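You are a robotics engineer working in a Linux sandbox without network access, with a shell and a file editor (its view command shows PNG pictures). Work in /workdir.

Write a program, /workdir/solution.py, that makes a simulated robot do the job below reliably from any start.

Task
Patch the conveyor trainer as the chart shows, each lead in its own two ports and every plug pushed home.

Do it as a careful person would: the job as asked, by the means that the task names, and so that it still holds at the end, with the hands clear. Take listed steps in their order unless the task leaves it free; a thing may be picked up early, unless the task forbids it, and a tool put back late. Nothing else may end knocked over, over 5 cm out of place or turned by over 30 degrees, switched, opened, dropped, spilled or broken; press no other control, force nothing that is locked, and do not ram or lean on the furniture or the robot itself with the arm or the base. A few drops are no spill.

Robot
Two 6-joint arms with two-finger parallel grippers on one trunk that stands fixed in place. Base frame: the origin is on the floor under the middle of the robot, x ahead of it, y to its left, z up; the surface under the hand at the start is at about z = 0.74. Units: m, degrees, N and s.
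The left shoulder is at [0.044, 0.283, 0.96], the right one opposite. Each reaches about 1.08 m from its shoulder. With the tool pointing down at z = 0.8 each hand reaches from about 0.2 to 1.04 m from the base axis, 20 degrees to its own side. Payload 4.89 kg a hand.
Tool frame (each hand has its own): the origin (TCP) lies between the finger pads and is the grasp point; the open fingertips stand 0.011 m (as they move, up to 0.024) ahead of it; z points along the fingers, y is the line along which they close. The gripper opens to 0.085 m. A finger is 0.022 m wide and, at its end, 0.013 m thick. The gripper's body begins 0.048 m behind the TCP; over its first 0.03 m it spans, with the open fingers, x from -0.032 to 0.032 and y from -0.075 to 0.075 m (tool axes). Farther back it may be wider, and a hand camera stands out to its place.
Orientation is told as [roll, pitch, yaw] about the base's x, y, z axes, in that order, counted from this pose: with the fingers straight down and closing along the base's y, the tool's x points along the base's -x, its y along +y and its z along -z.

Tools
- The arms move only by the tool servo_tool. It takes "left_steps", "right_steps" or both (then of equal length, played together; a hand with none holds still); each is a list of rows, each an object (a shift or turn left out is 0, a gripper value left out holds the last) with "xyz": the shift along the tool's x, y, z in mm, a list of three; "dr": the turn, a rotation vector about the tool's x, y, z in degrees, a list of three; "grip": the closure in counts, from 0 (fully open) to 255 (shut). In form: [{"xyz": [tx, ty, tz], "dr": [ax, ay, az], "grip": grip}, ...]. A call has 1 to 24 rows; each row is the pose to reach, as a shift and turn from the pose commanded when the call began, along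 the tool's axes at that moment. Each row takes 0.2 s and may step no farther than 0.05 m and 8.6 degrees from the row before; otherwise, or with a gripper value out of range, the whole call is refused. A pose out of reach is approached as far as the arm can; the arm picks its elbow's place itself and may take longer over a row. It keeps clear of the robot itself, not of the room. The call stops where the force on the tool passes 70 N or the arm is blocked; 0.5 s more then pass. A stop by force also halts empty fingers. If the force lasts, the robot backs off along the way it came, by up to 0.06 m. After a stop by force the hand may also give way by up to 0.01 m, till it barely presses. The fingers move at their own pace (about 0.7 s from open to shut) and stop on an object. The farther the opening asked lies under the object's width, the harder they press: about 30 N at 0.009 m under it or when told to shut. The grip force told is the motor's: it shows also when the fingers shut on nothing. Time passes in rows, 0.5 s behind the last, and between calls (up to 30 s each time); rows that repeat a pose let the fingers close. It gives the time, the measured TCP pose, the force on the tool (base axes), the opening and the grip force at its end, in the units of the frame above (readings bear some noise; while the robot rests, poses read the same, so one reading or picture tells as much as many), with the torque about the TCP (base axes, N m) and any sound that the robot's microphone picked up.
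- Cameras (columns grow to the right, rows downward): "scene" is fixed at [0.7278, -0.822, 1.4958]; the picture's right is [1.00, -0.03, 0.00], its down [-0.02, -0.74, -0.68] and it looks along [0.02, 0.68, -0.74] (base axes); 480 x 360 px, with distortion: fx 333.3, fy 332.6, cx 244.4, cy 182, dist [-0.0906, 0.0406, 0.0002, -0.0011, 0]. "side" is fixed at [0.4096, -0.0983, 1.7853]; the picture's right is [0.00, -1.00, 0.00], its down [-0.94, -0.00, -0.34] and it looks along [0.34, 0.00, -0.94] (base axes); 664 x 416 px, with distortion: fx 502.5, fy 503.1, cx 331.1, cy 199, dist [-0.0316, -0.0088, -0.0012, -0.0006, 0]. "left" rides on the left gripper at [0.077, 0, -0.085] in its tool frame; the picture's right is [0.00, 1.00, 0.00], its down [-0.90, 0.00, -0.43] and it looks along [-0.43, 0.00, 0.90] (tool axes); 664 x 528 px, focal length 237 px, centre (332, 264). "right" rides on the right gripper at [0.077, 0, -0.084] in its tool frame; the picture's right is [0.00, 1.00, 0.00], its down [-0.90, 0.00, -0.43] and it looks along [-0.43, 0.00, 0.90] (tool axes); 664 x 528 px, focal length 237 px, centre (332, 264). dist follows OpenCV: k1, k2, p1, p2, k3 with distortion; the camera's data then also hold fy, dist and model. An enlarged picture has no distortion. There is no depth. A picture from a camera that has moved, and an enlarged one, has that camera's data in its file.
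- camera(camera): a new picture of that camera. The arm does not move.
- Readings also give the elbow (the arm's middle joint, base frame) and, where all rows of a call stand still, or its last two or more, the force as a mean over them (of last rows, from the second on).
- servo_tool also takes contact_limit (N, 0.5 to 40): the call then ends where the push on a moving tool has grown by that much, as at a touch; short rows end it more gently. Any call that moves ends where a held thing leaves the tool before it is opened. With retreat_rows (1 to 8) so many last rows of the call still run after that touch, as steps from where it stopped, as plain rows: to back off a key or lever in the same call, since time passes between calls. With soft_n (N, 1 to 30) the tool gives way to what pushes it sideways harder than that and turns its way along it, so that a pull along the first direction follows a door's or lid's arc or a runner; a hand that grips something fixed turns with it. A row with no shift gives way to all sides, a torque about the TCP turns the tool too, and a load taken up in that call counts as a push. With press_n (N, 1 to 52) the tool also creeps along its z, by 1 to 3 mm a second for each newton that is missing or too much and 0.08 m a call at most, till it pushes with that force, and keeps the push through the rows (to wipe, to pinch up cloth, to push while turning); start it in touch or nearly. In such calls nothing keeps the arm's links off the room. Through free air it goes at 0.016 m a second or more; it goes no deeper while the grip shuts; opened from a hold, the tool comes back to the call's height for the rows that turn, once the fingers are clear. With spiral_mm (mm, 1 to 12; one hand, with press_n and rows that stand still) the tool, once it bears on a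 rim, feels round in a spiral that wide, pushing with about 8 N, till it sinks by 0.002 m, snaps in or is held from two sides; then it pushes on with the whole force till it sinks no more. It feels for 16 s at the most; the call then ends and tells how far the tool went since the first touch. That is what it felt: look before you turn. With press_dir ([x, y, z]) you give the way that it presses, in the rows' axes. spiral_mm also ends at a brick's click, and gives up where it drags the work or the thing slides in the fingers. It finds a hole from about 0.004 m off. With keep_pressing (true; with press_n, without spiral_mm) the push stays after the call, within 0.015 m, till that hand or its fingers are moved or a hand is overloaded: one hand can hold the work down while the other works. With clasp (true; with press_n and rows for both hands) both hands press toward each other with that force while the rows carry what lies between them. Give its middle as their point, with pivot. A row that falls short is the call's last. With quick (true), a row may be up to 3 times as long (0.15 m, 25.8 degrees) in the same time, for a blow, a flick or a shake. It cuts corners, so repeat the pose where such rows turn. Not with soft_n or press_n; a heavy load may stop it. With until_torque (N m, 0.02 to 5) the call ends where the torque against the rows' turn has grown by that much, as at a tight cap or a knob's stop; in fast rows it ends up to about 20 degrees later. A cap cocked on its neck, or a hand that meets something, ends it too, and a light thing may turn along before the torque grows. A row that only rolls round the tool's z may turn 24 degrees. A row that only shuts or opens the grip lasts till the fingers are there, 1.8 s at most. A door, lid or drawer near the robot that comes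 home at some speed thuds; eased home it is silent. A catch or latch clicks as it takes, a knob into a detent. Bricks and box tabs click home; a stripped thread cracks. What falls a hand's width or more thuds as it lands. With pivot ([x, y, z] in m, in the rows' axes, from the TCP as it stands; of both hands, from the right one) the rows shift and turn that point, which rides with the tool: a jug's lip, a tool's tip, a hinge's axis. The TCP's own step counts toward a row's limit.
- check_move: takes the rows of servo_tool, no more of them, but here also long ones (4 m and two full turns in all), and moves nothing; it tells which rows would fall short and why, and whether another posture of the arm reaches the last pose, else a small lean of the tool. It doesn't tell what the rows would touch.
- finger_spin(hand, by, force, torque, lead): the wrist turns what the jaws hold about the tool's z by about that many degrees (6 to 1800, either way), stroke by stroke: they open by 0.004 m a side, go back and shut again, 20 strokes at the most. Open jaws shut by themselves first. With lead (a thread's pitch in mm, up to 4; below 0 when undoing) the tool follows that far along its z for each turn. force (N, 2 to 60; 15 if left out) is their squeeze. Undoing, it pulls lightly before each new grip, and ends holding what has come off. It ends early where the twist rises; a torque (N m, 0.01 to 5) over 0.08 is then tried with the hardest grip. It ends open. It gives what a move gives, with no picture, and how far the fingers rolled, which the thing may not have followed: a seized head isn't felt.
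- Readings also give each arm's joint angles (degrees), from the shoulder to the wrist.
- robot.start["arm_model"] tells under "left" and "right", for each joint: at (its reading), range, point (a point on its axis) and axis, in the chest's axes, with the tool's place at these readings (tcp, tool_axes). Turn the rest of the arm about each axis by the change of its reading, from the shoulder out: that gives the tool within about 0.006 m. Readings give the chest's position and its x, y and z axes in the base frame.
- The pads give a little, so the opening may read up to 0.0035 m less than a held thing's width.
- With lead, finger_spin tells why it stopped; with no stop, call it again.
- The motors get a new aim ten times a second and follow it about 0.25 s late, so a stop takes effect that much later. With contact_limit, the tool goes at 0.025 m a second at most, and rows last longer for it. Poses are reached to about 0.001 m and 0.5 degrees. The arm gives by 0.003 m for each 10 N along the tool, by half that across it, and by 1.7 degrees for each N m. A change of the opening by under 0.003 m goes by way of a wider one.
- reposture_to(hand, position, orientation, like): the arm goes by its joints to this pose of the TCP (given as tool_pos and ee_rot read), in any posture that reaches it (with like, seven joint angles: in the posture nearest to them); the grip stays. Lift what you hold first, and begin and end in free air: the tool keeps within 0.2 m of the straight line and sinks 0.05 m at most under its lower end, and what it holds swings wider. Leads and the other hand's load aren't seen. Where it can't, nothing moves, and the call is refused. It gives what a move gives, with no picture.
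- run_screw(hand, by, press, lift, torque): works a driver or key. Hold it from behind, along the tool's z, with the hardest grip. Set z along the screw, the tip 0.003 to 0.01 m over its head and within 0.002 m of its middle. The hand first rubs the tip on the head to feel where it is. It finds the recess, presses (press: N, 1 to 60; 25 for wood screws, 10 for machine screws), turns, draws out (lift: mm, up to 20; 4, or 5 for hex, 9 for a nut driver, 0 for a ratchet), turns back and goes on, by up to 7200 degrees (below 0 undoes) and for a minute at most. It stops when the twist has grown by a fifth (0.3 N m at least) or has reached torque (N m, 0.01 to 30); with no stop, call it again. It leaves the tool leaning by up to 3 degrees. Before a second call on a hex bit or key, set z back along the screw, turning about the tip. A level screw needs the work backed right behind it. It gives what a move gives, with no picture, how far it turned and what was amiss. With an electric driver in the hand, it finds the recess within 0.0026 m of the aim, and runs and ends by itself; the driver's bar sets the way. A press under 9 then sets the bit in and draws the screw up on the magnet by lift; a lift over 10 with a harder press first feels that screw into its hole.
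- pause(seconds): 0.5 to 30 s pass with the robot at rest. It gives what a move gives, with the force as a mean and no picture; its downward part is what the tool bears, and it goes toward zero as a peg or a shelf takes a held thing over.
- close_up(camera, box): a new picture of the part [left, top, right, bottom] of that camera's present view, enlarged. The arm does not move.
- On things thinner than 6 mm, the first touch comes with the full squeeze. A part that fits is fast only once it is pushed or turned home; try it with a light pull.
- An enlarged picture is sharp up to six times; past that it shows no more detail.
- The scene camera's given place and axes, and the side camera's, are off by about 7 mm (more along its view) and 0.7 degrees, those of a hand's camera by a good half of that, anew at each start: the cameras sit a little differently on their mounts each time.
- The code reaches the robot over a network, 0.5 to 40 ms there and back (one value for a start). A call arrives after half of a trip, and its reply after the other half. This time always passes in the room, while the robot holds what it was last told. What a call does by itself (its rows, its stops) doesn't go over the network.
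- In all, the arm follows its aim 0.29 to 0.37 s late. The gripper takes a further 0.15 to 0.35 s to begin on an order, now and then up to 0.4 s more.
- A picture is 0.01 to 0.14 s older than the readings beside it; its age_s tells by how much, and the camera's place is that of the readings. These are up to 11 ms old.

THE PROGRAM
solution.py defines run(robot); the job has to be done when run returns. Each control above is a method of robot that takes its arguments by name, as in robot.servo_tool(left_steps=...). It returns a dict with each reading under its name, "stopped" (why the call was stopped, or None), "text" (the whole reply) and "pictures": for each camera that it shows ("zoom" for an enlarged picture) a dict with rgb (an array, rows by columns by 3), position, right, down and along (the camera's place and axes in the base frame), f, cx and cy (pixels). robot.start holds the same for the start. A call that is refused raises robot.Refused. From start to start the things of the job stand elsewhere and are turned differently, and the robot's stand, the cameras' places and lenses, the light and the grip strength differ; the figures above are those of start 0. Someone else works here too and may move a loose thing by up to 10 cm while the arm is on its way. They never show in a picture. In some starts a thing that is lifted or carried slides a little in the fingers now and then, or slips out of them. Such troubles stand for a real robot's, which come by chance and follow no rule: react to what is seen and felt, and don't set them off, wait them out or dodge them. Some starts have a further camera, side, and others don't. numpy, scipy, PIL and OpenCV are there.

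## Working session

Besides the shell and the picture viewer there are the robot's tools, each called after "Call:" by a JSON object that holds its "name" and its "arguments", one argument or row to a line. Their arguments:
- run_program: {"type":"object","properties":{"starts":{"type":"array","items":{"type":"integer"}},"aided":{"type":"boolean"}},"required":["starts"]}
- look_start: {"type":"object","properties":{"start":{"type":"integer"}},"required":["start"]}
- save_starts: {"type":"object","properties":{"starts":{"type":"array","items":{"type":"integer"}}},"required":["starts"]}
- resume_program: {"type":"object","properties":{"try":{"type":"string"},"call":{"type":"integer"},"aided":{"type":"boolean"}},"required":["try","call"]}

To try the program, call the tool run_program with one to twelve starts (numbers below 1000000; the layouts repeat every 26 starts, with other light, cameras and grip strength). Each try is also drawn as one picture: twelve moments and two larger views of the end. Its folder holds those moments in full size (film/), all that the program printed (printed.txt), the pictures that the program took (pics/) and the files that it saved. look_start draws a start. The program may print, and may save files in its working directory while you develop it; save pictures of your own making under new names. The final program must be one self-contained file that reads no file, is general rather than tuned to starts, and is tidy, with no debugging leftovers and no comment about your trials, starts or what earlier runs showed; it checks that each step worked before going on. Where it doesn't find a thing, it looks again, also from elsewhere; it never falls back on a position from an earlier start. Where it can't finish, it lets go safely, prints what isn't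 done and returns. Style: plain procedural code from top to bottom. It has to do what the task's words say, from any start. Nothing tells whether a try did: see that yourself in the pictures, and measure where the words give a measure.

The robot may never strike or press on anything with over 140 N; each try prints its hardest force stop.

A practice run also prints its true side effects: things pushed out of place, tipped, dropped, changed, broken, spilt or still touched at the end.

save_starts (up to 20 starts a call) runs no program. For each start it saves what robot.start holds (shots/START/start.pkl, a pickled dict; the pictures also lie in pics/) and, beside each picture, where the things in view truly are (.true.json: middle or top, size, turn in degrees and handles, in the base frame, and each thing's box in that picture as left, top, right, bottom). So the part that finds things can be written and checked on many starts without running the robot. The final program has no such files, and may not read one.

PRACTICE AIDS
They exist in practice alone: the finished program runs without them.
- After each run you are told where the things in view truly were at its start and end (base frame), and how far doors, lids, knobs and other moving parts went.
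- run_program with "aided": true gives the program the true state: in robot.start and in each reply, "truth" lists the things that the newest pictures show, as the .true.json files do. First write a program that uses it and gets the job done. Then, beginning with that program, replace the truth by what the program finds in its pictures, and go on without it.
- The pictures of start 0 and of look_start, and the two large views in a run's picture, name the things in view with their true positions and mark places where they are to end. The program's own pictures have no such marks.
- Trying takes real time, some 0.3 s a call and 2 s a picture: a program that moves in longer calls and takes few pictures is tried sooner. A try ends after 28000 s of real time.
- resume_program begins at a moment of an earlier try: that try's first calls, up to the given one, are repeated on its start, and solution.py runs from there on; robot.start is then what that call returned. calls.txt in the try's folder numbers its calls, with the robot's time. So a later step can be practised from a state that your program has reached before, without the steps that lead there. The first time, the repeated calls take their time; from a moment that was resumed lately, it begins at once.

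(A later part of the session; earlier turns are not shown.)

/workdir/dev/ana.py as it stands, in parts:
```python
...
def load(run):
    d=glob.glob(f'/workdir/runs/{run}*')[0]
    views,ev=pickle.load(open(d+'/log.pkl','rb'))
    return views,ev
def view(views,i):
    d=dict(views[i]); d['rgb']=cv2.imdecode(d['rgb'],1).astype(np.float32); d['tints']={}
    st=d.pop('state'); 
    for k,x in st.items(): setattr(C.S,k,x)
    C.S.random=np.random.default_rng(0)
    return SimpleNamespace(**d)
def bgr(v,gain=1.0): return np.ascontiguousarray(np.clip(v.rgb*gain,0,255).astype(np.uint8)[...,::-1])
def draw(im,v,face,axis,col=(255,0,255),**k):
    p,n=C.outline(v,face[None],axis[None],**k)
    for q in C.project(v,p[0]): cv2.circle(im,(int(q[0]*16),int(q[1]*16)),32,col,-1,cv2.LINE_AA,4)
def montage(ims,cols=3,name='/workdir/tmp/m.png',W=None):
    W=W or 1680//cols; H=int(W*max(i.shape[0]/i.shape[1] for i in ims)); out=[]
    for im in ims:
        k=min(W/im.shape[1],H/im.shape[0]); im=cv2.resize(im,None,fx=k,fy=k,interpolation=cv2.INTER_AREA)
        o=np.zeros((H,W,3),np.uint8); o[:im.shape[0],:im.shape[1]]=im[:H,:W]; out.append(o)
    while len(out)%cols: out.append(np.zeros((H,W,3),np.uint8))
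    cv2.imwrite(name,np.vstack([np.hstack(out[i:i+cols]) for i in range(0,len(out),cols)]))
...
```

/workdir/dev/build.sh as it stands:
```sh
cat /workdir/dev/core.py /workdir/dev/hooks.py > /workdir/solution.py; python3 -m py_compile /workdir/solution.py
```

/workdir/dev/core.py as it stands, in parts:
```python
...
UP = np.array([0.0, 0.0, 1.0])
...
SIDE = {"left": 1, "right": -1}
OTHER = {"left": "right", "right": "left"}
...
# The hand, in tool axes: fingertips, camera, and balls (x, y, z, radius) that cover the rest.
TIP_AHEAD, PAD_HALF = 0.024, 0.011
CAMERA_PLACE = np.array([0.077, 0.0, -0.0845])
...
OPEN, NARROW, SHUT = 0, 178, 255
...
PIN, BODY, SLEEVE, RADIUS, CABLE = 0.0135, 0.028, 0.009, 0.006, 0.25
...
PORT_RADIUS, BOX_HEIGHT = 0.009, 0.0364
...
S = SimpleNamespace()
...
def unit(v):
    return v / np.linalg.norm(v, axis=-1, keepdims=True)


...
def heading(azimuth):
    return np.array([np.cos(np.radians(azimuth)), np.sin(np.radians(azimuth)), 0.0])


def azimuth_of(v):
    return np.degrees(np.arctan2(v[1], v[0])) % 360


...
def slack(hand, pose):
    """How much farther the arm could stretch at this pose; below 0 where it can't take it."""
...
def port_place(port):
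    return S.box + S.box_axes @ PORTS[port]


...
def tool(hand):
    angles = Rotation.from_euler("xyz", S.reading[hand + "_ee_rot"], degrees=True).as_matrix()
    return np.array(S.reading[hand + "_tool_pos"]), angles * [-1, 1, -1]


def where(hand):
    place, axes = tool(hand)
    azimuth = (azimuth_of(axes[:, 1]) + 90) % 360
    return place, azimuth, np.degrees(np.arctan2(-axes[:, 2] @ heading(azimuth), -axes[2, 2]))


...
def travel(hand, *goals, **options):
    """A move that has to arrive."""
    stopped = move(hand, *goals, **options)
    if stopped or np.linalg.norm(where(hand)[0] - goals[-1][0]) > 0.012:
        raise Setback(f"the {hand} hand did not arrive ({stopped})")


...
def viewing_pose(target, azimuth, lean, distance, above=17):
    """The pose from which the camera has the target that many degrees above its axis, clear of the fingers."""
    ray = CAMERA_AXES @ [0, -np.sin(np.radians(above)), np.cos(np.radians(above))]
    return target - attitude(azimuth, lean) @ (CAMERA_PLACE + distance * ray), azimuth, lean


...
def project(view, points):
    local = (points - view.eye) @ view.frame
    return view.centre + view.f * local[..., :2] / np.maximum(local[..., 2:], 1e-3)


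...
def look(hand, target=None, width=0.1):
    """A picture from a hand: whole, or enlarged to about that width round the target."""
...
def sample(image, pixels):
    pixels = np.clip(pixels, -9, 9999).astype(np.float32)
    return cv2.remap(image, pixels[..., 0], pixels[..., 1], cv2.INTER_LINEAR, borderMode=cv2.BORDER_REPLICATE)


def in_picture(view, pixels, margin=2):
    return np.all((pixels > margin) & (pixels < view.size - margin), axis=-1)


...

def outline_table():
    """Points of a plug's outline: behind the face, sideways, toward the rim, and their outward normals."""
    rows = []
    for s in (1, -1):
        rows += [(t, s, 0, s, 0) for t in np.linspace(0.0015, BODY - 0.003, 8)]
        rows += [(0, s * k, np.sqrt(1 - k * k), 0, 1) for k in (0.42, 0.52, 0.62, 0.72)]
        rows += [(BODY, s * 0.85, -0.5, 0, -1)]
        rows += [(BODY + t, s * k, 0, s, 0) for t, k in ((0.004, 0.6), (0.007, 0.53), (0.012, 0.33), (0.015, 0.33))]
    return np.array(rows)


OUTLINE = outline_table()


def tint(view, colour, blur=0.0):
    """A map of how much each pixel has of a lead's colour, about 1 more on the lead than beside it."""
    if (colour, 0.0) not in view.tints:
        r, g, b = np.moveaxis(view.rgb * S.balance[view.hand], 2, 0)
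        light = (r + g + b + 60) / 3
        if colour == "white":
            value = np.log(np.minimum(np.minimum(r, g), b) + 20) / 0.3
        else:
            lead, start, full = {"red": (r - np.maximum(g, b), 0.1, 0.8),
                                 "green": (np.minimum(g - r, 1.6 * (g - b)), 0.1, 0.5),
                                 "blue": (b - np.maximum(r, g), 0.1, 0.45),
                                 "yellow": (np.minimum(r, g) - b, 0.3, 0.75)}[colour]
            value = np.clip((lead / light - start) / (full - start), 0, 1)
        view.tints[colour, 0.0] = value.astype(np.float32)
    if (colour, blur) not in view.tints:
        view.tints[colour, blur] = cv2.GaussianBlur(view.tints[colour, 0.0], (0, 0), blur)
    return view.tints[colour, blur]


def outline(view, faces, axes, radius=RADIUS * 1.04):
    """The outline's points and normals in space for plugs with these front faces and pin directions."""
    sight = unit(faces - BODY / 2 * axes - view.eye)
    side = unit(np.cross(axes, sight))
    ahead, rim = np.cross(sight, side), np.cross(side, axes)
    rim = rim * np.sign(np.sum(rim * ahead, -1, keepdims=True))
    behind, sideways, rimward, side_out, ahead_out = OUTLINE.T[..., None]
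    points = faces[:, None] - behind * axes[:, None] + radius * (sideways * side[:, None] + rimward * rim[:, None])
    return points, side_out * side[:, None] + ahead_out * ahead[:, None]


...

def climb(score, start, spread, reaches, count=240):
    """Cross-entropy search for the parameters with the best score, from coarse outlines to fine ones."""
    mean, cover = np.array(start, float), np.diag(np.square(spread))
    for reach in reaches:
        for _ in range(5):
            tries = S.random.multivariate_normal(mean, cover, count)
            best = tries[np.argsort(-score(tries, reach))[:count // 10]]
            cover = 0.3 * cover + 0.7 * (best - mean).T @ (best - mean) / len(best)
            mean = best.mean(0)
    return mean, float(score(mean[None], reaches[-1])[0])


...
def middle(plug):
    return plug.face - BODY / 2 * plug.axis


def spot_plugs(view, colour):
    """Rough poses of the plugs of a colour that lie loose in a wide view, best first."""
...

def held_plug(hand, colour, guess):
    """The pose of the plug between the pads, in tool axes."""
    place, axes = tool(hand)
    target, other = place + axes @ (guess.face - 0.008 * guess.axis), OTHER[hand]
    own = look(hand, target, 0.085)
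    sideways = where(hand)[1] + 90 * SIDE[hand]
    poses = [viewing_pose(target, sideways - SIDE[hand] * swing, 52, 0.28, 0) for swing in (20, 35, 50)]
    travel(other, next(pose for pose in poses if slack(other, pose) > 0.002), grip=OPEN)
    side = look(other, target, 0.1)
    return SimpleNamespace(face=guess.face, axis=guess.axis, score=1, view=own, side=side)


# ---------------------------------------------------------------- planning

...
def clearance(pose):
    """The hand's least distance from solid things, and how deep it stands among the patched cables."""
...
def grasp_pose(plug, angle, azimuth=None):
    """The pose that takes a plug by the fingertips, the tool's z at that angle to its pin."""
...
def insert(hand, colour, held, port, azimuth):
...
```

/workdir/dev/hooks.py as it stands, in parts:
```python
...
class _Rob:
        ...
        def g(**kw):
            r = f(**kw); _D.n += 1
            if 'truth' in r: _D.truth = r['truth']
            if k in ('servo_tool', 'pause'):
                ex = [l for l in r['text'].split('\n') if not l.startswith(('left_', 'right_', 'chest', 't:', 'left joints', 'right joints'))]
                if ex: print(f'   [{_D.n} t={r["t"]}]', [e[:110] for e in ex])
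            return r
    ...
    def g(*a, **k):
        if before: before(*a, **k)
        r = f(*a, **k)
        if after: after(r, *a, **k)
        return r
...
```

View /workdir/tmp/m.png

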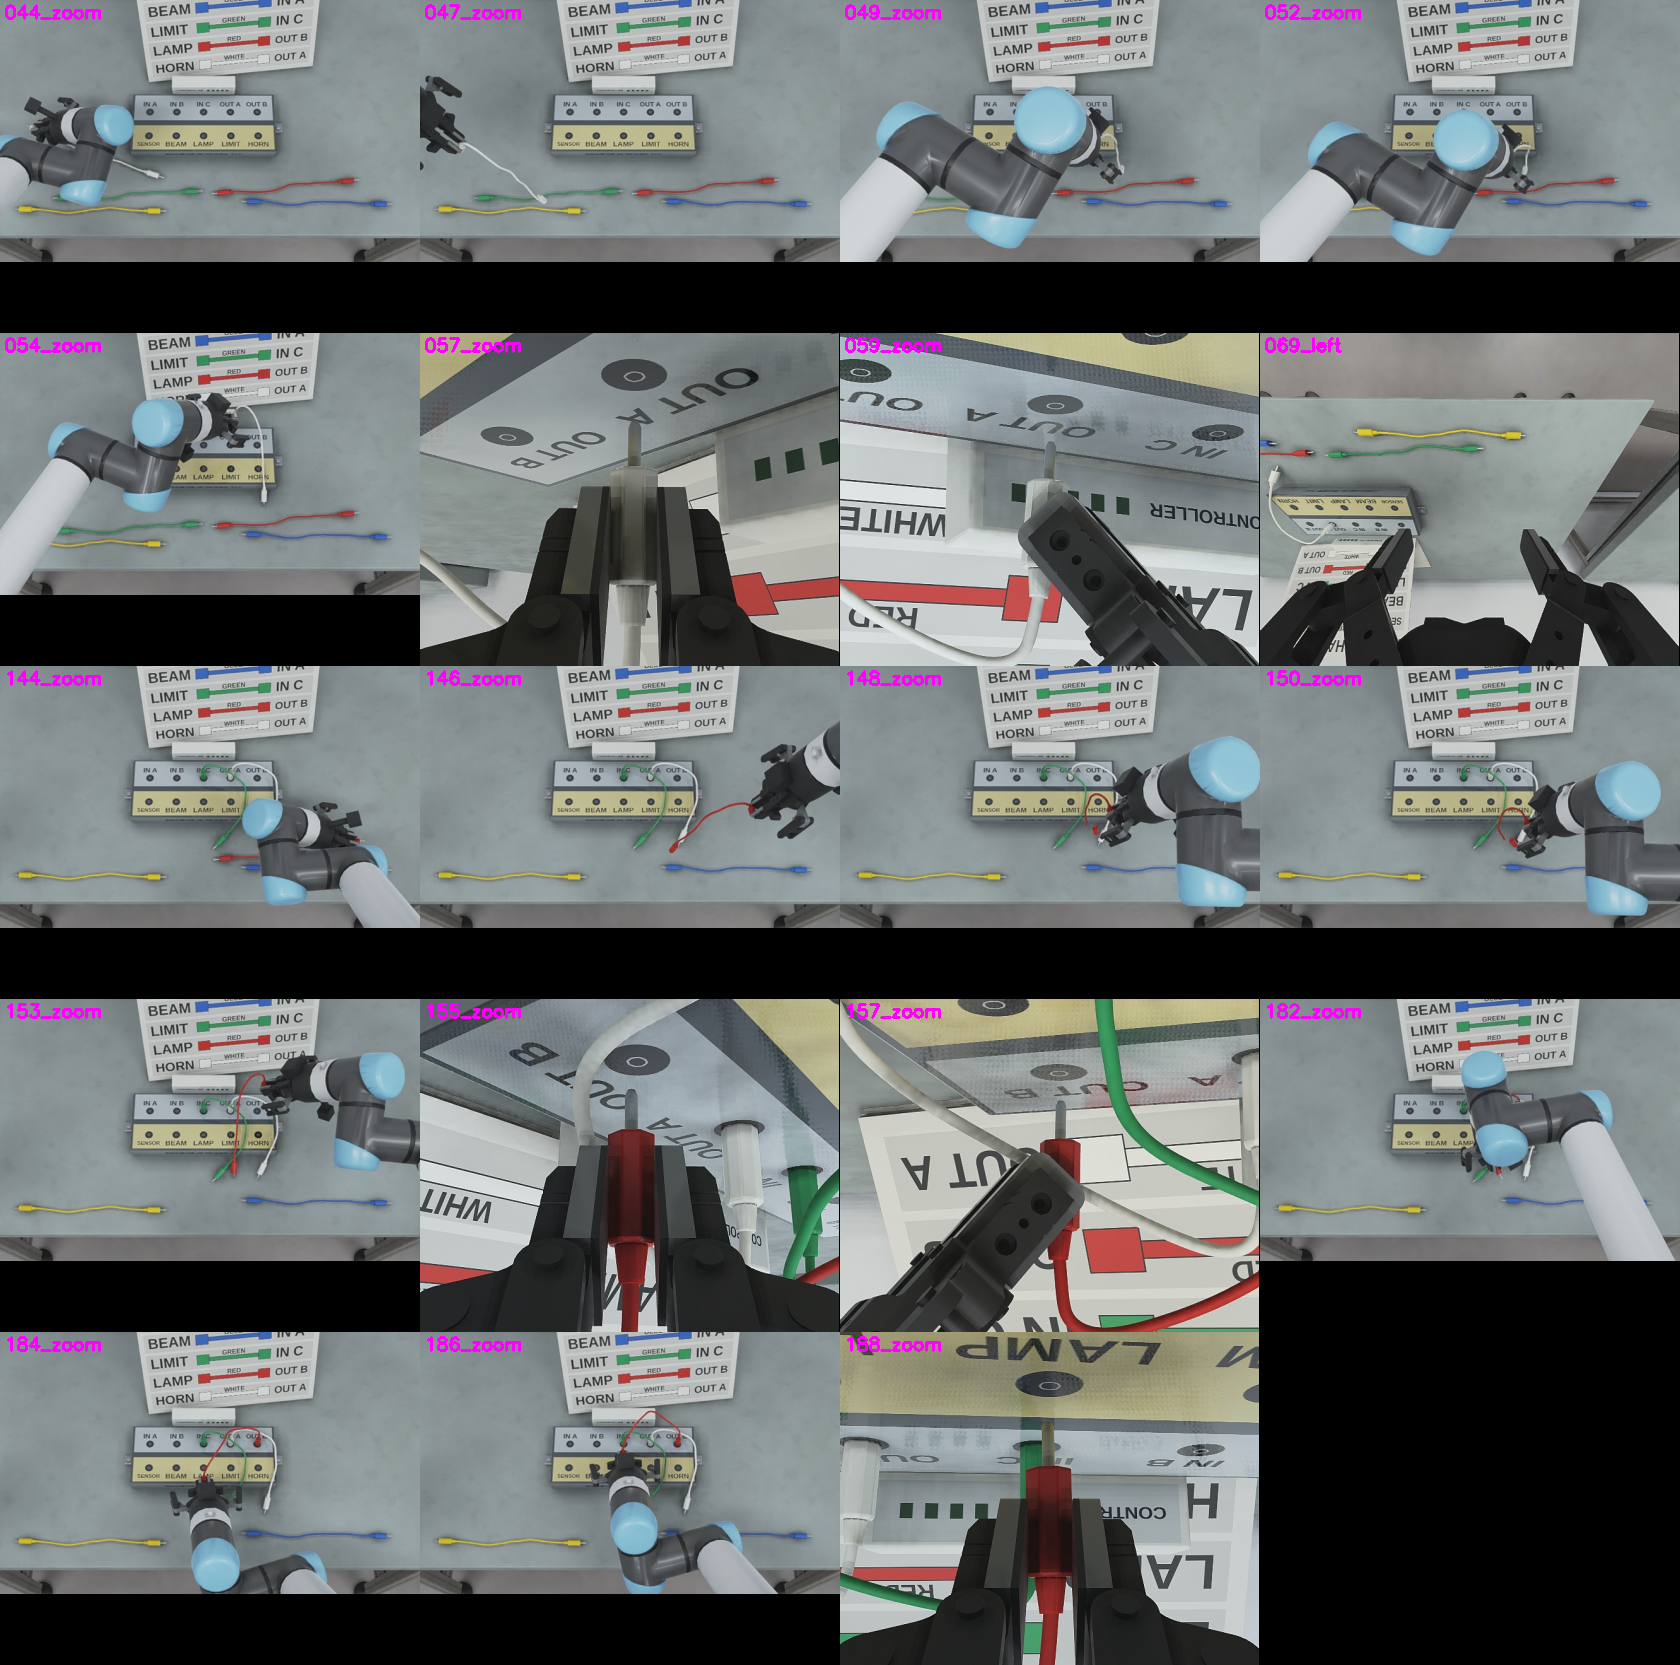

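```bash
cd /workdir && python3 - <<'EOF'
s=open('dev/core.py').read()
a=s.index('def outline_table('); b=s.index('def tint(')
s=s[:a]+'''def outline_table():
    """Points of a plug's outline in mm: behind the face, sideways, toward the rim; then their outward normals."""
    coloured, metal = [], []
    for s in (1, -1):
        coloured += [(t, s * 6.2, 0, s, 0) for t in np.linspace(1.5, 25, 8)]
        coloured += [(0, s * k, np.sqrt(38 - k * k), 0, 1) for k in (2.6, 3.2, 3.8, 4.4)]
        coloured += [(27.9, s * 5.1, -3, 0, -1)]
        coloured += [(t, s * k, 0, s, 0) for t, k in ((31, 3.7), (35, 3.3), (39, 2), (42, 2))]
        metal += [(-t, s * 1.8, 0, s, 0) for t in np.linspace(2, 11, 6)] + [(-13.4, s * 0.4, 0, 0, 1)]
    return [np.array(rows) * [0.001, 0.001, 0.001, 1, 1] for rows in (coloured, coloured + metal)]


COLOURED_OUTLINE, WHOLE_OUTLINE = outline_table()


'''+s[b:]
a=s.index('def outline(view'); b=s.index('def climb(')
s=s[:a]+'''def outline(view, faces, axes, table):
    """Outline points and normals in space for plugs with these front faces and pin directions."""
    sight = unit(faces - BODY / 2 * axes - view.eye)
    side = unit(np.cross(axes, sight))
    ahead, rim = np.cross(sight, side), np.cross(side, axes)
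    rim = rim * np.sign(np.sum(rim * ahead, -1, keepdims=True))
    points = faces[:, None] + table[:, :3] @ np.stack([-axes, side, rim], axis=1)
    return points, table[:, 3:] @ np.stack([side, ahead], axis=1)


def colour_steps(view, colour, points, normals, reach):
    """How far each outline point has the lead's colour just inside it and not just outside."""
    blur = round(0.6 * reach * view.f / np.linalg.norm(points[0, 0] - view.eye)) or 0.5
    image = tint(view, colour, float(blur))
    inner, outer = project(view, points - reach * normals), project(view, points + reach * normals)
    return np.tanh(1.5 * (sample(image, inner) - sample(image, outer))) * in_picture(view, outer)


def edge_steps(view, points, normals, reach):
    """How far each outline point lies on an edge, of any colours, that runs the outline's way."""
    size = reach * view.f / np.linalg.norm(points[0, 0] - view.eye)
    blur = max(round(0.5 * size), 1)
    if ("log", blur) not in view.tints:
        view.tints["log", blur] = cv2.GaussianBlur(np.log(view.rgb + 25), (0, 0), blur)
    pixels = project(view, points)
    across = size * unit(project(view, points + reach * normals) - pixels)
    image = view.tints["log", blur]
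    over, along = (np.linalg.norm(sample(image, pixels + d) - sample(image, pixels - d), axis=-1)
                   for d in (across, across[..., ::-1] * [1, -1]))
    return (over - along) / (over + along + 0.12)


def plug_match(view, colour, faces, axes, reach):
    return colour_steps(view, colour, *outline(view, faces, axes, COLOURED_OUTLINE), reach).mean(1)


'''+s[b:]
a=s.index('def held_plug('); b=s.index('# ---------------------------------------------------------------- planning')
s=s[:a]+'''def align(view, port):
    """Shift the view's eye till the port lies where the picture shows it. Returns the shift."""
    place = port_place(port)
    sight = unit(place - view.eye)
    side = unit(np.cross(sight, UP))
    shifts = np.array([side, np.cross(side, sight)])
    spokes = np.array([heading(a) for a in range(0, 360, 8)])
    normals = unit(np.cross(np.cross(UP, spokes), sight))
    grey = cv2.GaussianBlur(np.log(view.rgb.mean(2) + 25), (0, 0), 1.5)

    def score(v, reach):
        rim = (place + v @ shifts)[:, None] + PORT_RADIUS * spokes
        outer, inner = (sample(grey, project(view, rim + k * reach * normals)) for k in (1, -1))
        return np.tanh((outer - inner) / 0.3).mean(1)

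    shift, match = climb(score, np.zeros(2), [0.002, 0.002], (0.0012, 0.0005))
    shift = -shift @ shifts if match > 0.45 and np.linalg.norm(shift) < 0.006 else np.zeros(3)
    view.eye, view.match = view.eye + shift, match
    return shift


def fit_held(view, colour, place, axes, guess):
    """The pose of the plug between the pads, in tool axes, from a view of its side."""
    eye = (view.eye - place) @ axes
    angle = np.arctan2(guess.axis[0], guess.axis[2])

    def poses(v):
        pins = np.column_stack([np.sin(angle + v[:, 2]), 0 * v[:, 2], np.cos(angle + v[:, 2])])
        return middle(guess) + v[:, :2] @ [[1, 0, 0], [0, 0, 1]] + BODY / 2 * pins, pins

    def score(v, reach):
        faces, pins = poses(v)
        points, normals = outline(view, place + faces @ axes.T, pins @ axes.T, WHOLE_OUTLINE)
        local, seen = (points - place) @ axes, 1
        for depth in (RADIUS, RADIUS + FINGER):
            crossing = local + (eye - local) * np.maximum(depth - local[..., 1:2] * np.sign(eye[1]), 0) / abs(eye[1])
            outside = np.maximum(np.abs(crossing[..., 0]) - PAD_HALF, crossing[..., 2] - TIP_AHEAD)
            seen = seen * np.clip(outside / 0.001 - 0.3, 0, 1)
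        steps = edge_steps(view, points, normals, reach) - 0.2
        if colour != "white":
            n = len(COLOURED_OUTLINE)
            steps[:, :n] += 0.5 * colour_steps(view, colour, points[:, :n], normals[:, :n], reach) - 0.15
        return np.mean(steps * seen, axis=1)

    spread = np.array([0.004, 0.004, 0.15])
    tries = S.random.normal(size=(4000, 3)) * spread
    starts = [np.zeros(3)]
    for start in tries[np.argsort(-score(tries, 0.001))[:60]]:
        if len(starts) < 5 and all(np.linalg.norm((start - other) / spread) > 0.6 for other in starts):
            starts.append(start)
    fits = [climb(score, start, spread / 4, (0.0008, 0.0004), 120) for start in starts]
    best, match = max(fits, key=lambda fit: fit[1] - 0.003 * np.sum((fit[0] / spread) ** 2))
    faces, pins = poses(best[None])
    return SimpleNamespace(face=faces[0], axis=pins[0], score=match, fits=fits)


def held_plug(hand, colour, guess):
    """The pose of the plug between the pads, in tool axes."""
    place, axes = tool(hand)
    target, other = place + axes @ (guess.face - 0.008 * guess.axis), OTHER[hand]
    own = look(hand, target, 0.085)
    sideways = where(hand)[1] + 90 * SIDE[hand]
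    poses = [viewing_pose(target, sideways - SIDE[hand] * swing, 52, 0.28, 0) for swing in (20, 35, 50)]
    travel(other, next(pose for pose in poses if slack(other, pose) > 0.002), grip=OPEN)
    side = look(other, target, 0.1)
    return SimpleNamespace(face=guess.face, axis=guess.axis, score=1, view=own, side=side)


'''+s[b:]
s=s.replace('TIP_AHEAD, PAD_HALF = 0.024, 0.011','TIP_AHEAD, PAD_HALF, FINGER = 0.024, 0.011, 0.013')
open('dev/core.py','w').write(s)
s=open('dev/ana.py').read()
s=s.replace("p,n=C.outline(v,face[None],axis[None],**k)","p,n=C.outline(v,face[None],axis[None],C.WHOLE_OUTLINE)")
open('dev/ana.py','w').write(s)
EOF
cat > tmp/h.py <<'EOF'
import sys,time; sys.path.insert(0,'/workdir/dev')
from ana import *
ims=[]
ang=lambda q: np.degrees(np.arctan2(q.axis[0], q.axis[2]))
for run in sys.argv[1:]:
  views,ev=load(run)
  for e in ev:
    if e[0]!='held': continue
    own=view(views,e[1]); side=view(views,e[5]); g=SimpleNamespace(face=e[3],axis=e[4])
    tip=own.place+own.axes@g.face
    port=int(np.argmin([np.linalg.norm(C.port_place(p)-tip) for p in range(10)]))
    so=C.align(own,port); ss=C.align(side,port); place=own.place+so
    t0=time.time(); r=C.fit_held(side,e[2],place,own.axes,g); dt=time.time()-t0
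    c=place+own.axes@(r.face-0.0115*r.axis)
    t=min([t for t in side.truth if t['name']==e[2]+' plug'],key=lambda t:np.linalg.norm(c-t['centre']))
    print(run,e[2],port,'own',(1000*so).round(1),round(own.match,2),'side',(1000*ss).round(1),round(side.match,2),'| d',(1000*(r.face-g.face)).round(1),'dang %.1f'%(ang(r)-ang(g)),'s %.2f'%r.score,'err',(1000*(c-t['centre'])).round(1),'tilt',t['tilt'],'%.1fs'%dt,[round(f[1],2) for f in r.fits])
    errs=[]
    for k in range(4):
        rg=np.random.default_rng(k); a=np.radians(ang(g)+rg.uniform(-15,15)); ax=np.array([np.sin(a),0,np.cos(a)])
        g2=SimpleNamespace(axis=ax,face=C.middle(g)+rg.uniform(-.006,.006,3)*[1,0,1]+0.014*ax)
        r2=C.fit_held(side,e[2],place,own.axes,g2); errs.append((round(1000*np.linalg.norm(r2.face-r.face),1),round(ang(r2)-ang(r),1),round(r2.score,2)))
    print('     ',[tuple(map(float,x)) for x in errs])
    im=bgr(side); draw(im,side,place+own.axes@r.face,own.axes@r.axis)
    for a in range(0,360,30): q=C.project(side,C.port_place(port)+0.009*C.heading(a)); cv2.circle(im,(int(q[0]),int(q[1])),2,(0,255,255),-1)
    ims.append(im[:,130:530])
montage(ims,cols=5)
EOF
python3 tmp/h.py 012_start0 012_start2
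```

```text
012_start0 white 8 own [0. 0. 0.] 0.26 side [0. 0. 0.] 0.38 | d [-2.6  0.  -1.5] dang 5.0 s 0.15 err [1.  0.2 3.3] tilt 4 0.4s [0.12, 0.15, 0.05, 0.13, 0.15]
      [(0.0, 0.0, 0.15), (0.0, 0.0, 0.15), (0.9, 0.3, 0.14), (0.0, 0.0, 0.15)]
012_start0 green 7 own [0. 0. 0.] 0.23 side [0. 0. 0.] 0.38 | d [1.1 0.  1.3] dang 4.8 s 0.26 err [ 1.  -0.2  1.5] tilt 4 0.5s [0.26, 0.26, 0.02, 0.06, 0.04]
      [(0.0, -0.0, 0.26), (0.0, 0.0, 0.26), (0.0, 0.0, 0.26), (0.0, -0.0, 0.26)]
012_start0 red 9 own [0. 0. 0.] 0.21 side [0. 0. 0.] 0.49 | d [-1.6  0.   2.5] dang 0.4 s 0.45 err [0.3 1.6 1.1] tilt 1 0.5s [0.45, 0.45, 0.45, 0.45]
      [(0.0, -0.0, 0.45), (0.0, -0.0, 0.45), (0.0, 0.0, 0.45), (0.0, 0.0, 0.45)]
012_start0 red 2 own [0. 0. 0.] 0.25 side [0. 0. 0.] 0.22 | d [-2.3  0.   4.9] dang 0.3 s 0.36 err [ 0.9 -0.5  0.8] tilt 1 0.7s [0.03, 0.36, 0.36, 0.36, 0.36]
      [(0.0, 0.0, 0.36), (0.0, 0.0, 0.36), (0.0, -0.0, 0.36), (0.0, -0.0, 0.36)]
012_start0 yellow 6 own [0. 0. 0.] 0.26 side [0. 0. 0.] 0.5 | d [-1.9  0.   0.6] dang 2.0 s 0.25 err [ 0.8 -0.5  1.1] tilt 1 0.7s [0.24, 0.25, 0.16, 0.25, 0.09]
      [(0.0, -0.0, 0.24), (0.0, -0.0, 0.25), (0.0, 0.0, 0.24), (0.0, 0.0, 0.25)]
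012_start2 white 8 own [0. 0. 0.] 0.25 side [0. 0. 0.] 0.38 | d [ 1.9  0.  -1.6] dang 4.3 s 0.13 err [-0.8  0.8  0.2] tilt 4 0.4s [0.12, 0.13, 0.09, 0.08, 0.13]
      [(0.0, -0.1, 0.13), (0.0, 0.0, 0.13), (0.0, 0.0, 0.13), (0.0, 0.0, 0.12)]
012_start2 green 7 own [0. 0. 0.] 0.21 side [0. 0. 0.] 0.38 | d [ 0.6  0.  -2.2] dang -0.1 s 0.20 err [-0.1  0.4  0.8] tilt 1 0.7s [0.2, 0.2, 0.2, 0.05]
      [(0.0, -0.0, 0.2), (0.0, 0.0, 0.2), (0.0, 0.1, 0.2), (0.0, 0.0, 0.2)]
012_start2 yellow 6 own [0. 0. 0.] 0.24 side [0. 0. 0.] 0.39 | d [ 0.8  0.  -0.7] dang 0.5 s 0.25 err [1.  2.  0.4] tilt 0 0.5s [0.25, 0.17, 0.25, 0.25, 0.25]
      [(0.0, 0.0, 0.25), (0.0, 0.0, 0.25), (0.0, 0.1, 0.25), (0.0, 0.0, 0.25)]
012_start2 blue 5 own [0. 0. 0.] 0.18 side [0. 0. 0.] 0.43 | d [ 0.1  0.  -0.5] dang 2.0 s 0.34 err [-0.1  0.9  0.1] tilt 2 0.4s [0.34, 0.34, 0.33]
      [(0.0, 0.0, 0.34), (0.0, 0.0, 0.34), (0.0, -0.0, 0.34), (0.0, -0.0, 0.34)]
```

View /workdir/tmp/m.png

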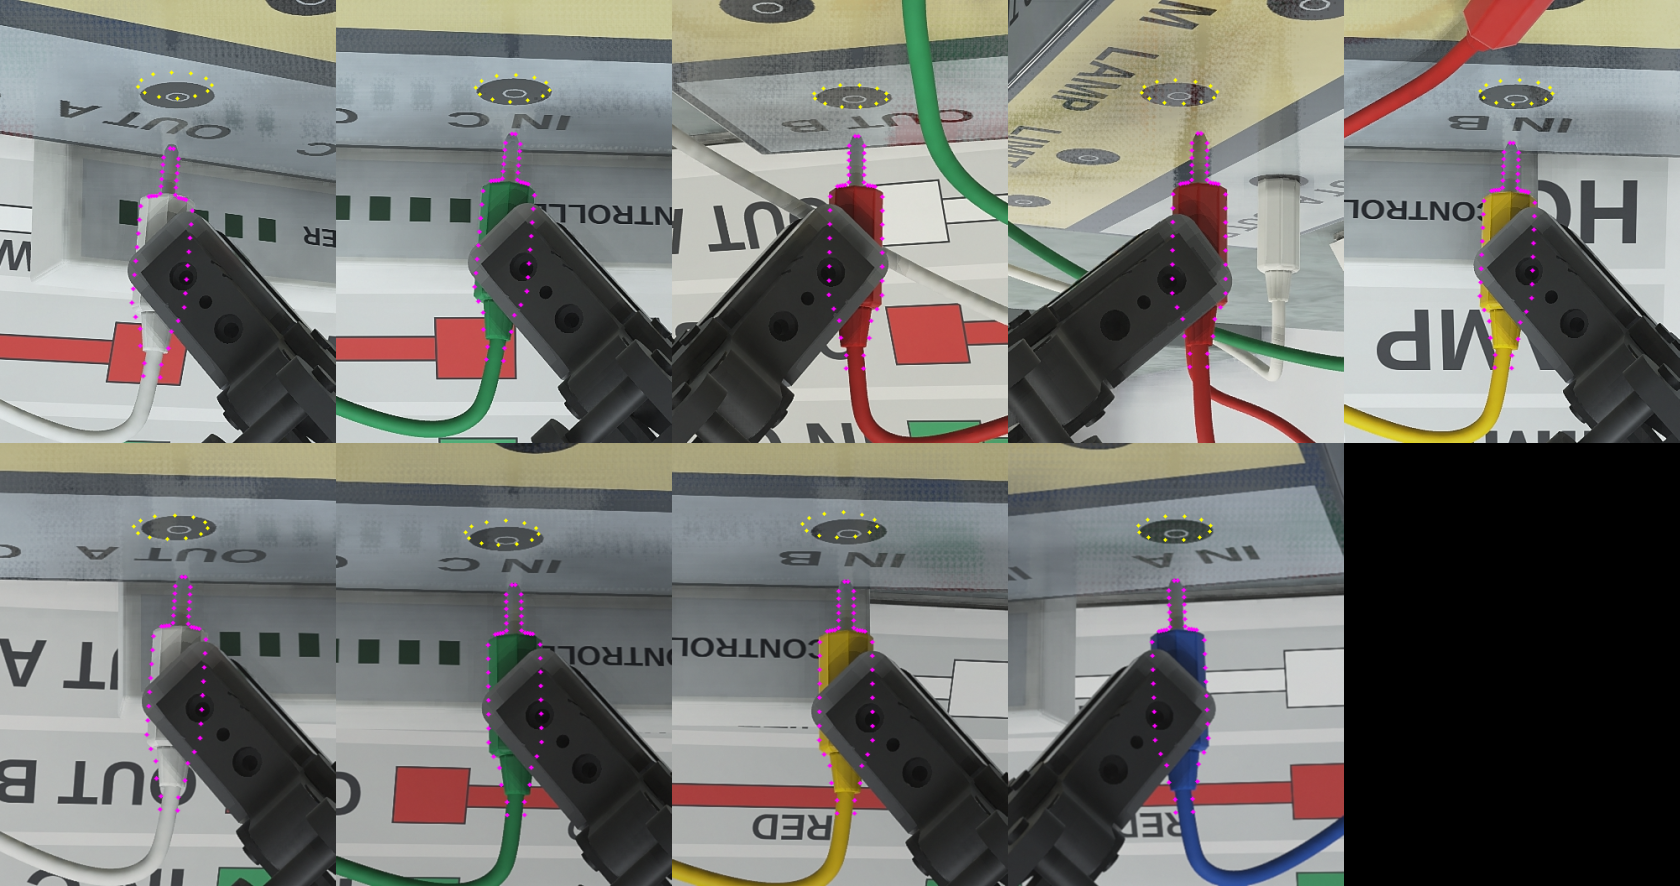

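```bash
cd /workdir && sed -i 's/normals = unit(np.cross(np.cross(UP, spokes), sight))/normals = unit(np.cross(sight, np.cross(UP, spokes)))/' dev/core.py && python3 tmp/h.py 012_start0 012_start2 | grep own | cut -c1-170
cat > tmp/s.py <<'EOF'
import sys,time; sys.path.insert(0,'/workdir/dev')
from ana import *
def fmt(p): return f"c={(p.face - 0.0115 * p.axis).round(4)} az={C.azimuth_of(p.axis):.0f} tilt={np.degrees(np.arccos(np.clip(-p.axis[2],-1,1))):.1f} s={getattr(p, 'score', 0):.2f}"
for run,i,col,port in [('012_start0',16,'white',4),('012_start0',17,'white',4),('012_start0',25,'green',3),('012_start0',26,'green',3),('012_start2',16,'white',4),('012_start2',17,'white',4)]:
    views,ev=load(run); v=view(views,i); print(run,i,v.hand,v.f,[t['centre'] for t in v.truth if t['name']==col+' plug'])
    for p in C.spot_plugs(v,col)[:4]:
        print('   ',fmt(p),[ (a,round(1000*C.clearance(C.grasp_pose(p,a))[0])) for a in (35,45,55,65,75)])
EOF
python3 tmp/s.py
```

```text
012_start0 white 8 own [ 0.2 -0.5  0.9] 0.94 side [-0.5 -0.9 -2.2] 0.9 | d [-0.4  0.   1. ] dang 5.2 s 0.17 err [ 1.2 -0.3  0.8] tilt 4 0.5s [0.17, 0.17, 0.16, 0.17, 0.16
012_start0 green 7 own [-0.4 -0.3  0.2] 0.95 side [-0.2 -0.3 -0.7] 0.92 | d [1.6 0.  2. ] dang 4.8 s 0.29 err [ 0.7 -0.5  0.8] tilt 4 0.5s [0.29, 0.29, 0.29, 0.29]
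012_start0 red 9 own [ 0.8 -0.8 -0.4] 0.95 side [-0.3 -0.7 -0.3] 0.86 | d [-1.4  0.   2.5] dang 0.4 s 0.45 err [1.  0.7 0.6] tilt 1 0.4s [0.45, 0.45, 0.45, 0.44]
012_start0 red 2 own [-0.5  0.7 -0.9] 0.94 side [ 0.2  0.3 -0.5] 0.79 | d [-2.9  0.   4.9] dang 0.4 s 0.37 err [0.9 0.2 0.4] tilt 1 0.5s [0.07, 0.36, 0.37, 0.36, 0.36]
012_start0 yellow 6 own [ 0.3  0.2 -0. ] 0.95 side [-0.4  0.2 -1. ] 0.91 | d [-1.2  0.   1.1] dang 2.2 s 0.27 err [ 1.  -0.2  0.2] tilt 1 0.5s [0.27, 0.27, 0.26, 0.27]
012_start2 white 8 own [ 0.4  0.5 -0.5] 0.94 side [ 0.2 -1.8 -0. ] 0.9 | d [ 0.   0.  -0.1] dang 4.3 s 0.14 err [ 0.5 -0.8 -0.2] tilt 4 0.5s [0.14, 0.14, 0.03, 0.14, 0.14
012_start2 green 7 own [-0.4 -0.3  0.2] 0.95 side [-0.3 -0.9 -1.3] 0.9 | d [ 1.   0.  -0.6] dang -0.1 s 0.24 err [-0.1 -0.5 -0.5] tilt 1 0.5s [0.24, 0.24, 0.08, 0.24]
012_start2 yellow 6 own [-1.7 -0.7 -0.1] 0.96 side [-0.3 -2.  -1.5] 0.92 | d [0.4 0.  1.2] dang 0.5 s 0.27 err [-0.1 -0.1 -0.9] tilt 0 0.4s [0.27, 0.27, 0.27, 0.27]
012_start2 blue 5 own [ 0.6 -1.2 -1.2] 0.96 side [-0.3 -0.2 -0.6] 0.95 | d [-0.7  0.  -0.1] dang 2.1 s 0.34 err [ 1.   0.4 -0.9] tilt 2 0.3s [0.34, 0.34]
012_start0 16 left 237.0 [[0.921, -0.164, 0.788], [0.78, -0.236, 0.754]]
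    c=[ 0.7877 -0.2518  0.7469] az=139 tilt=77.2 s=0.95 [(35, -10), (45, -8), (55, -5), (65, -3), (75, 0)]
    c=[0.9408 0.0623 0.7842] az=349 tilt=83.4 s=0.80 [(35, 6), (45, 5), (55, 5), (65, 4), (75, 3)]
    c=[0.8352 0.6442 0.7438] az=93 tilt=81.6 s=0.77 [(35, 17), (45, 19), (55, 20), (65, 20), (75, 19)]
    c=[0.9091 0.0539 0.778 ] az=60 tilt=72.7 s=0.69 [(35, 5), (45, 5), (55, 4), (65, 2), (75, 1)]
012_start0 17 right 237.0 [[0.921, -0.164, 0.788], [0.78, -0.236, 0.754]]
    c=[ 0.7853 -0.2375  0.7457] az=160 tilt=87.9 s=0.95 [(35, -12), (45, -7), (55, -4), (65, -1), (75, 1)]
    c=[ 0.93   -0.163   0.7804] az=187 tilt=82.0 s=0.91 [(35, -6), (45, 1), (55, 5), (65, 4), (75, 2)]
    c=[ 0.9087 -0.09    0.7826] az=193 tilt=93.0 s=0.86 [(35, -10), (45, -1), (55, 5), (65, 5), (75, 4)]
    c=[ 1.0134 -0.071   0.7469] az=102 tilt=92.3 s=0.74 [(35, -15), (45, -14), (55, -14), (65, -14), (75, -17)]
012_start0 25 left 237.0 [[0.921, -0.099, 0.788], [0.769, -0.138, 0.75]]
    c=[ 0.7719 -0.144   0.7462] az=130 tilt=77.4 s=0.85 [(35, -7), (45, -3), (55, 0), (65, 3), (75, 6)]
    c=[ 0.924  -0.1026  0.7842] az=135 tilt=69.9 s=0.77 [(35, -1), (45, 2), (55, 3), (65, 3), (75, 1)]
    c=[ 0.8344 -0.2267  0.745 ] az=304 tilt=88.5 s=0.42 [(35, 5), (45, 6), (55, 5), (65, 4), (75, 3)]
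    c=[ 0.861 -0.219  0.783] az=312 tilt=82.0 s=0.37 [(35, 6), (45, 5), (55, 5), (65, 4), (75, 2)]
012_start0 26 right 237.0 [[0.921, -0.099, 0.788], [0.769, -0.138, 0.75]]
    c=[ 0.9263 -0.0981  0.7836] az=201 tilt=74.5 s=0.76 [(35, -4), (45, 0), (55, 5), (65, 5), (75, 3)]
    c=[ 0.7725 -0.1374  0.7473] az=146 tilt=91.2 s=0.67 [(35, -14), (45, -9), (55, -4), (65, 0), (75, 4)]
    c=[ 0.9354 -0.1808  0.7828] az=227 tilt=90.5 s=0.38 [(35, -12), (45, -10), (55, -10), (65, -11), (75, -12)]
    c=[ 0.9676 -0.149   0.7846] az=39 tilt=91.7 s=0.38 [(35, -11), (45, -10), (55, -11), (65, -12), (75, -12)]
012_start2 16 left 237.0 [[0.871, -0.164, 0.788], [0.719, -0.181, 0.749]]
    c=[ 0.7211 -0.1847  0.7462] az=120 tilt=85.7 s=0.97 [(35, -11), (45, -6), (55, -3), (65, 0), (75, 2)]
    c=[ 0.6521 -0.073   0.7471] az=265 tilt=91.8 s=0.67 [(35, 14), (45, 17), (55, 19), (65, 20), (75, 20)]
    c=[ 0.8731 -0.1672  0.7817] az=120 tilt=83.6 s=0.66 [(35, -6), (45, -4), (55, -1), (65, 1), (75, 2)]
    c=[0.8177 0.6015 0.7458] az=92 tilt=81.9 s=0.66 [(35, 17), (45, 19), (55, 20), (65, 20), (75, 19)]
012_start2 17 right 237.0 [[0.871, -0.164, 0.788], [0.719, -0.181, 0.749]]
    c=[ 0.7197 -0.1806  0.7457] az=132 tilt=91.5 s=0.97 [(35, -14), (45, -9), (55, -4), (65, -1), (75, 3)]
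    c=[ 0.8784 -0.1628  0.7821] az=191 tilt=87.5 s=0.81 [(35, -8), (45, -2), (55, 2), (65, 4), (75, 3)]
    c=[ 0.8139 -0.2576  0.784 ] az=179 tilt=100.1 s=0.70 [(35, 5), (45, 5), (55, 6), (65, 5), (75, 5)]
    c=[ 0.6518 -0.0854  0.745 ] az=264 tilt=91.5 s=0.63 [(35, 14), (45, 17), (55, 19), (65, 20), (75, 20)]
```

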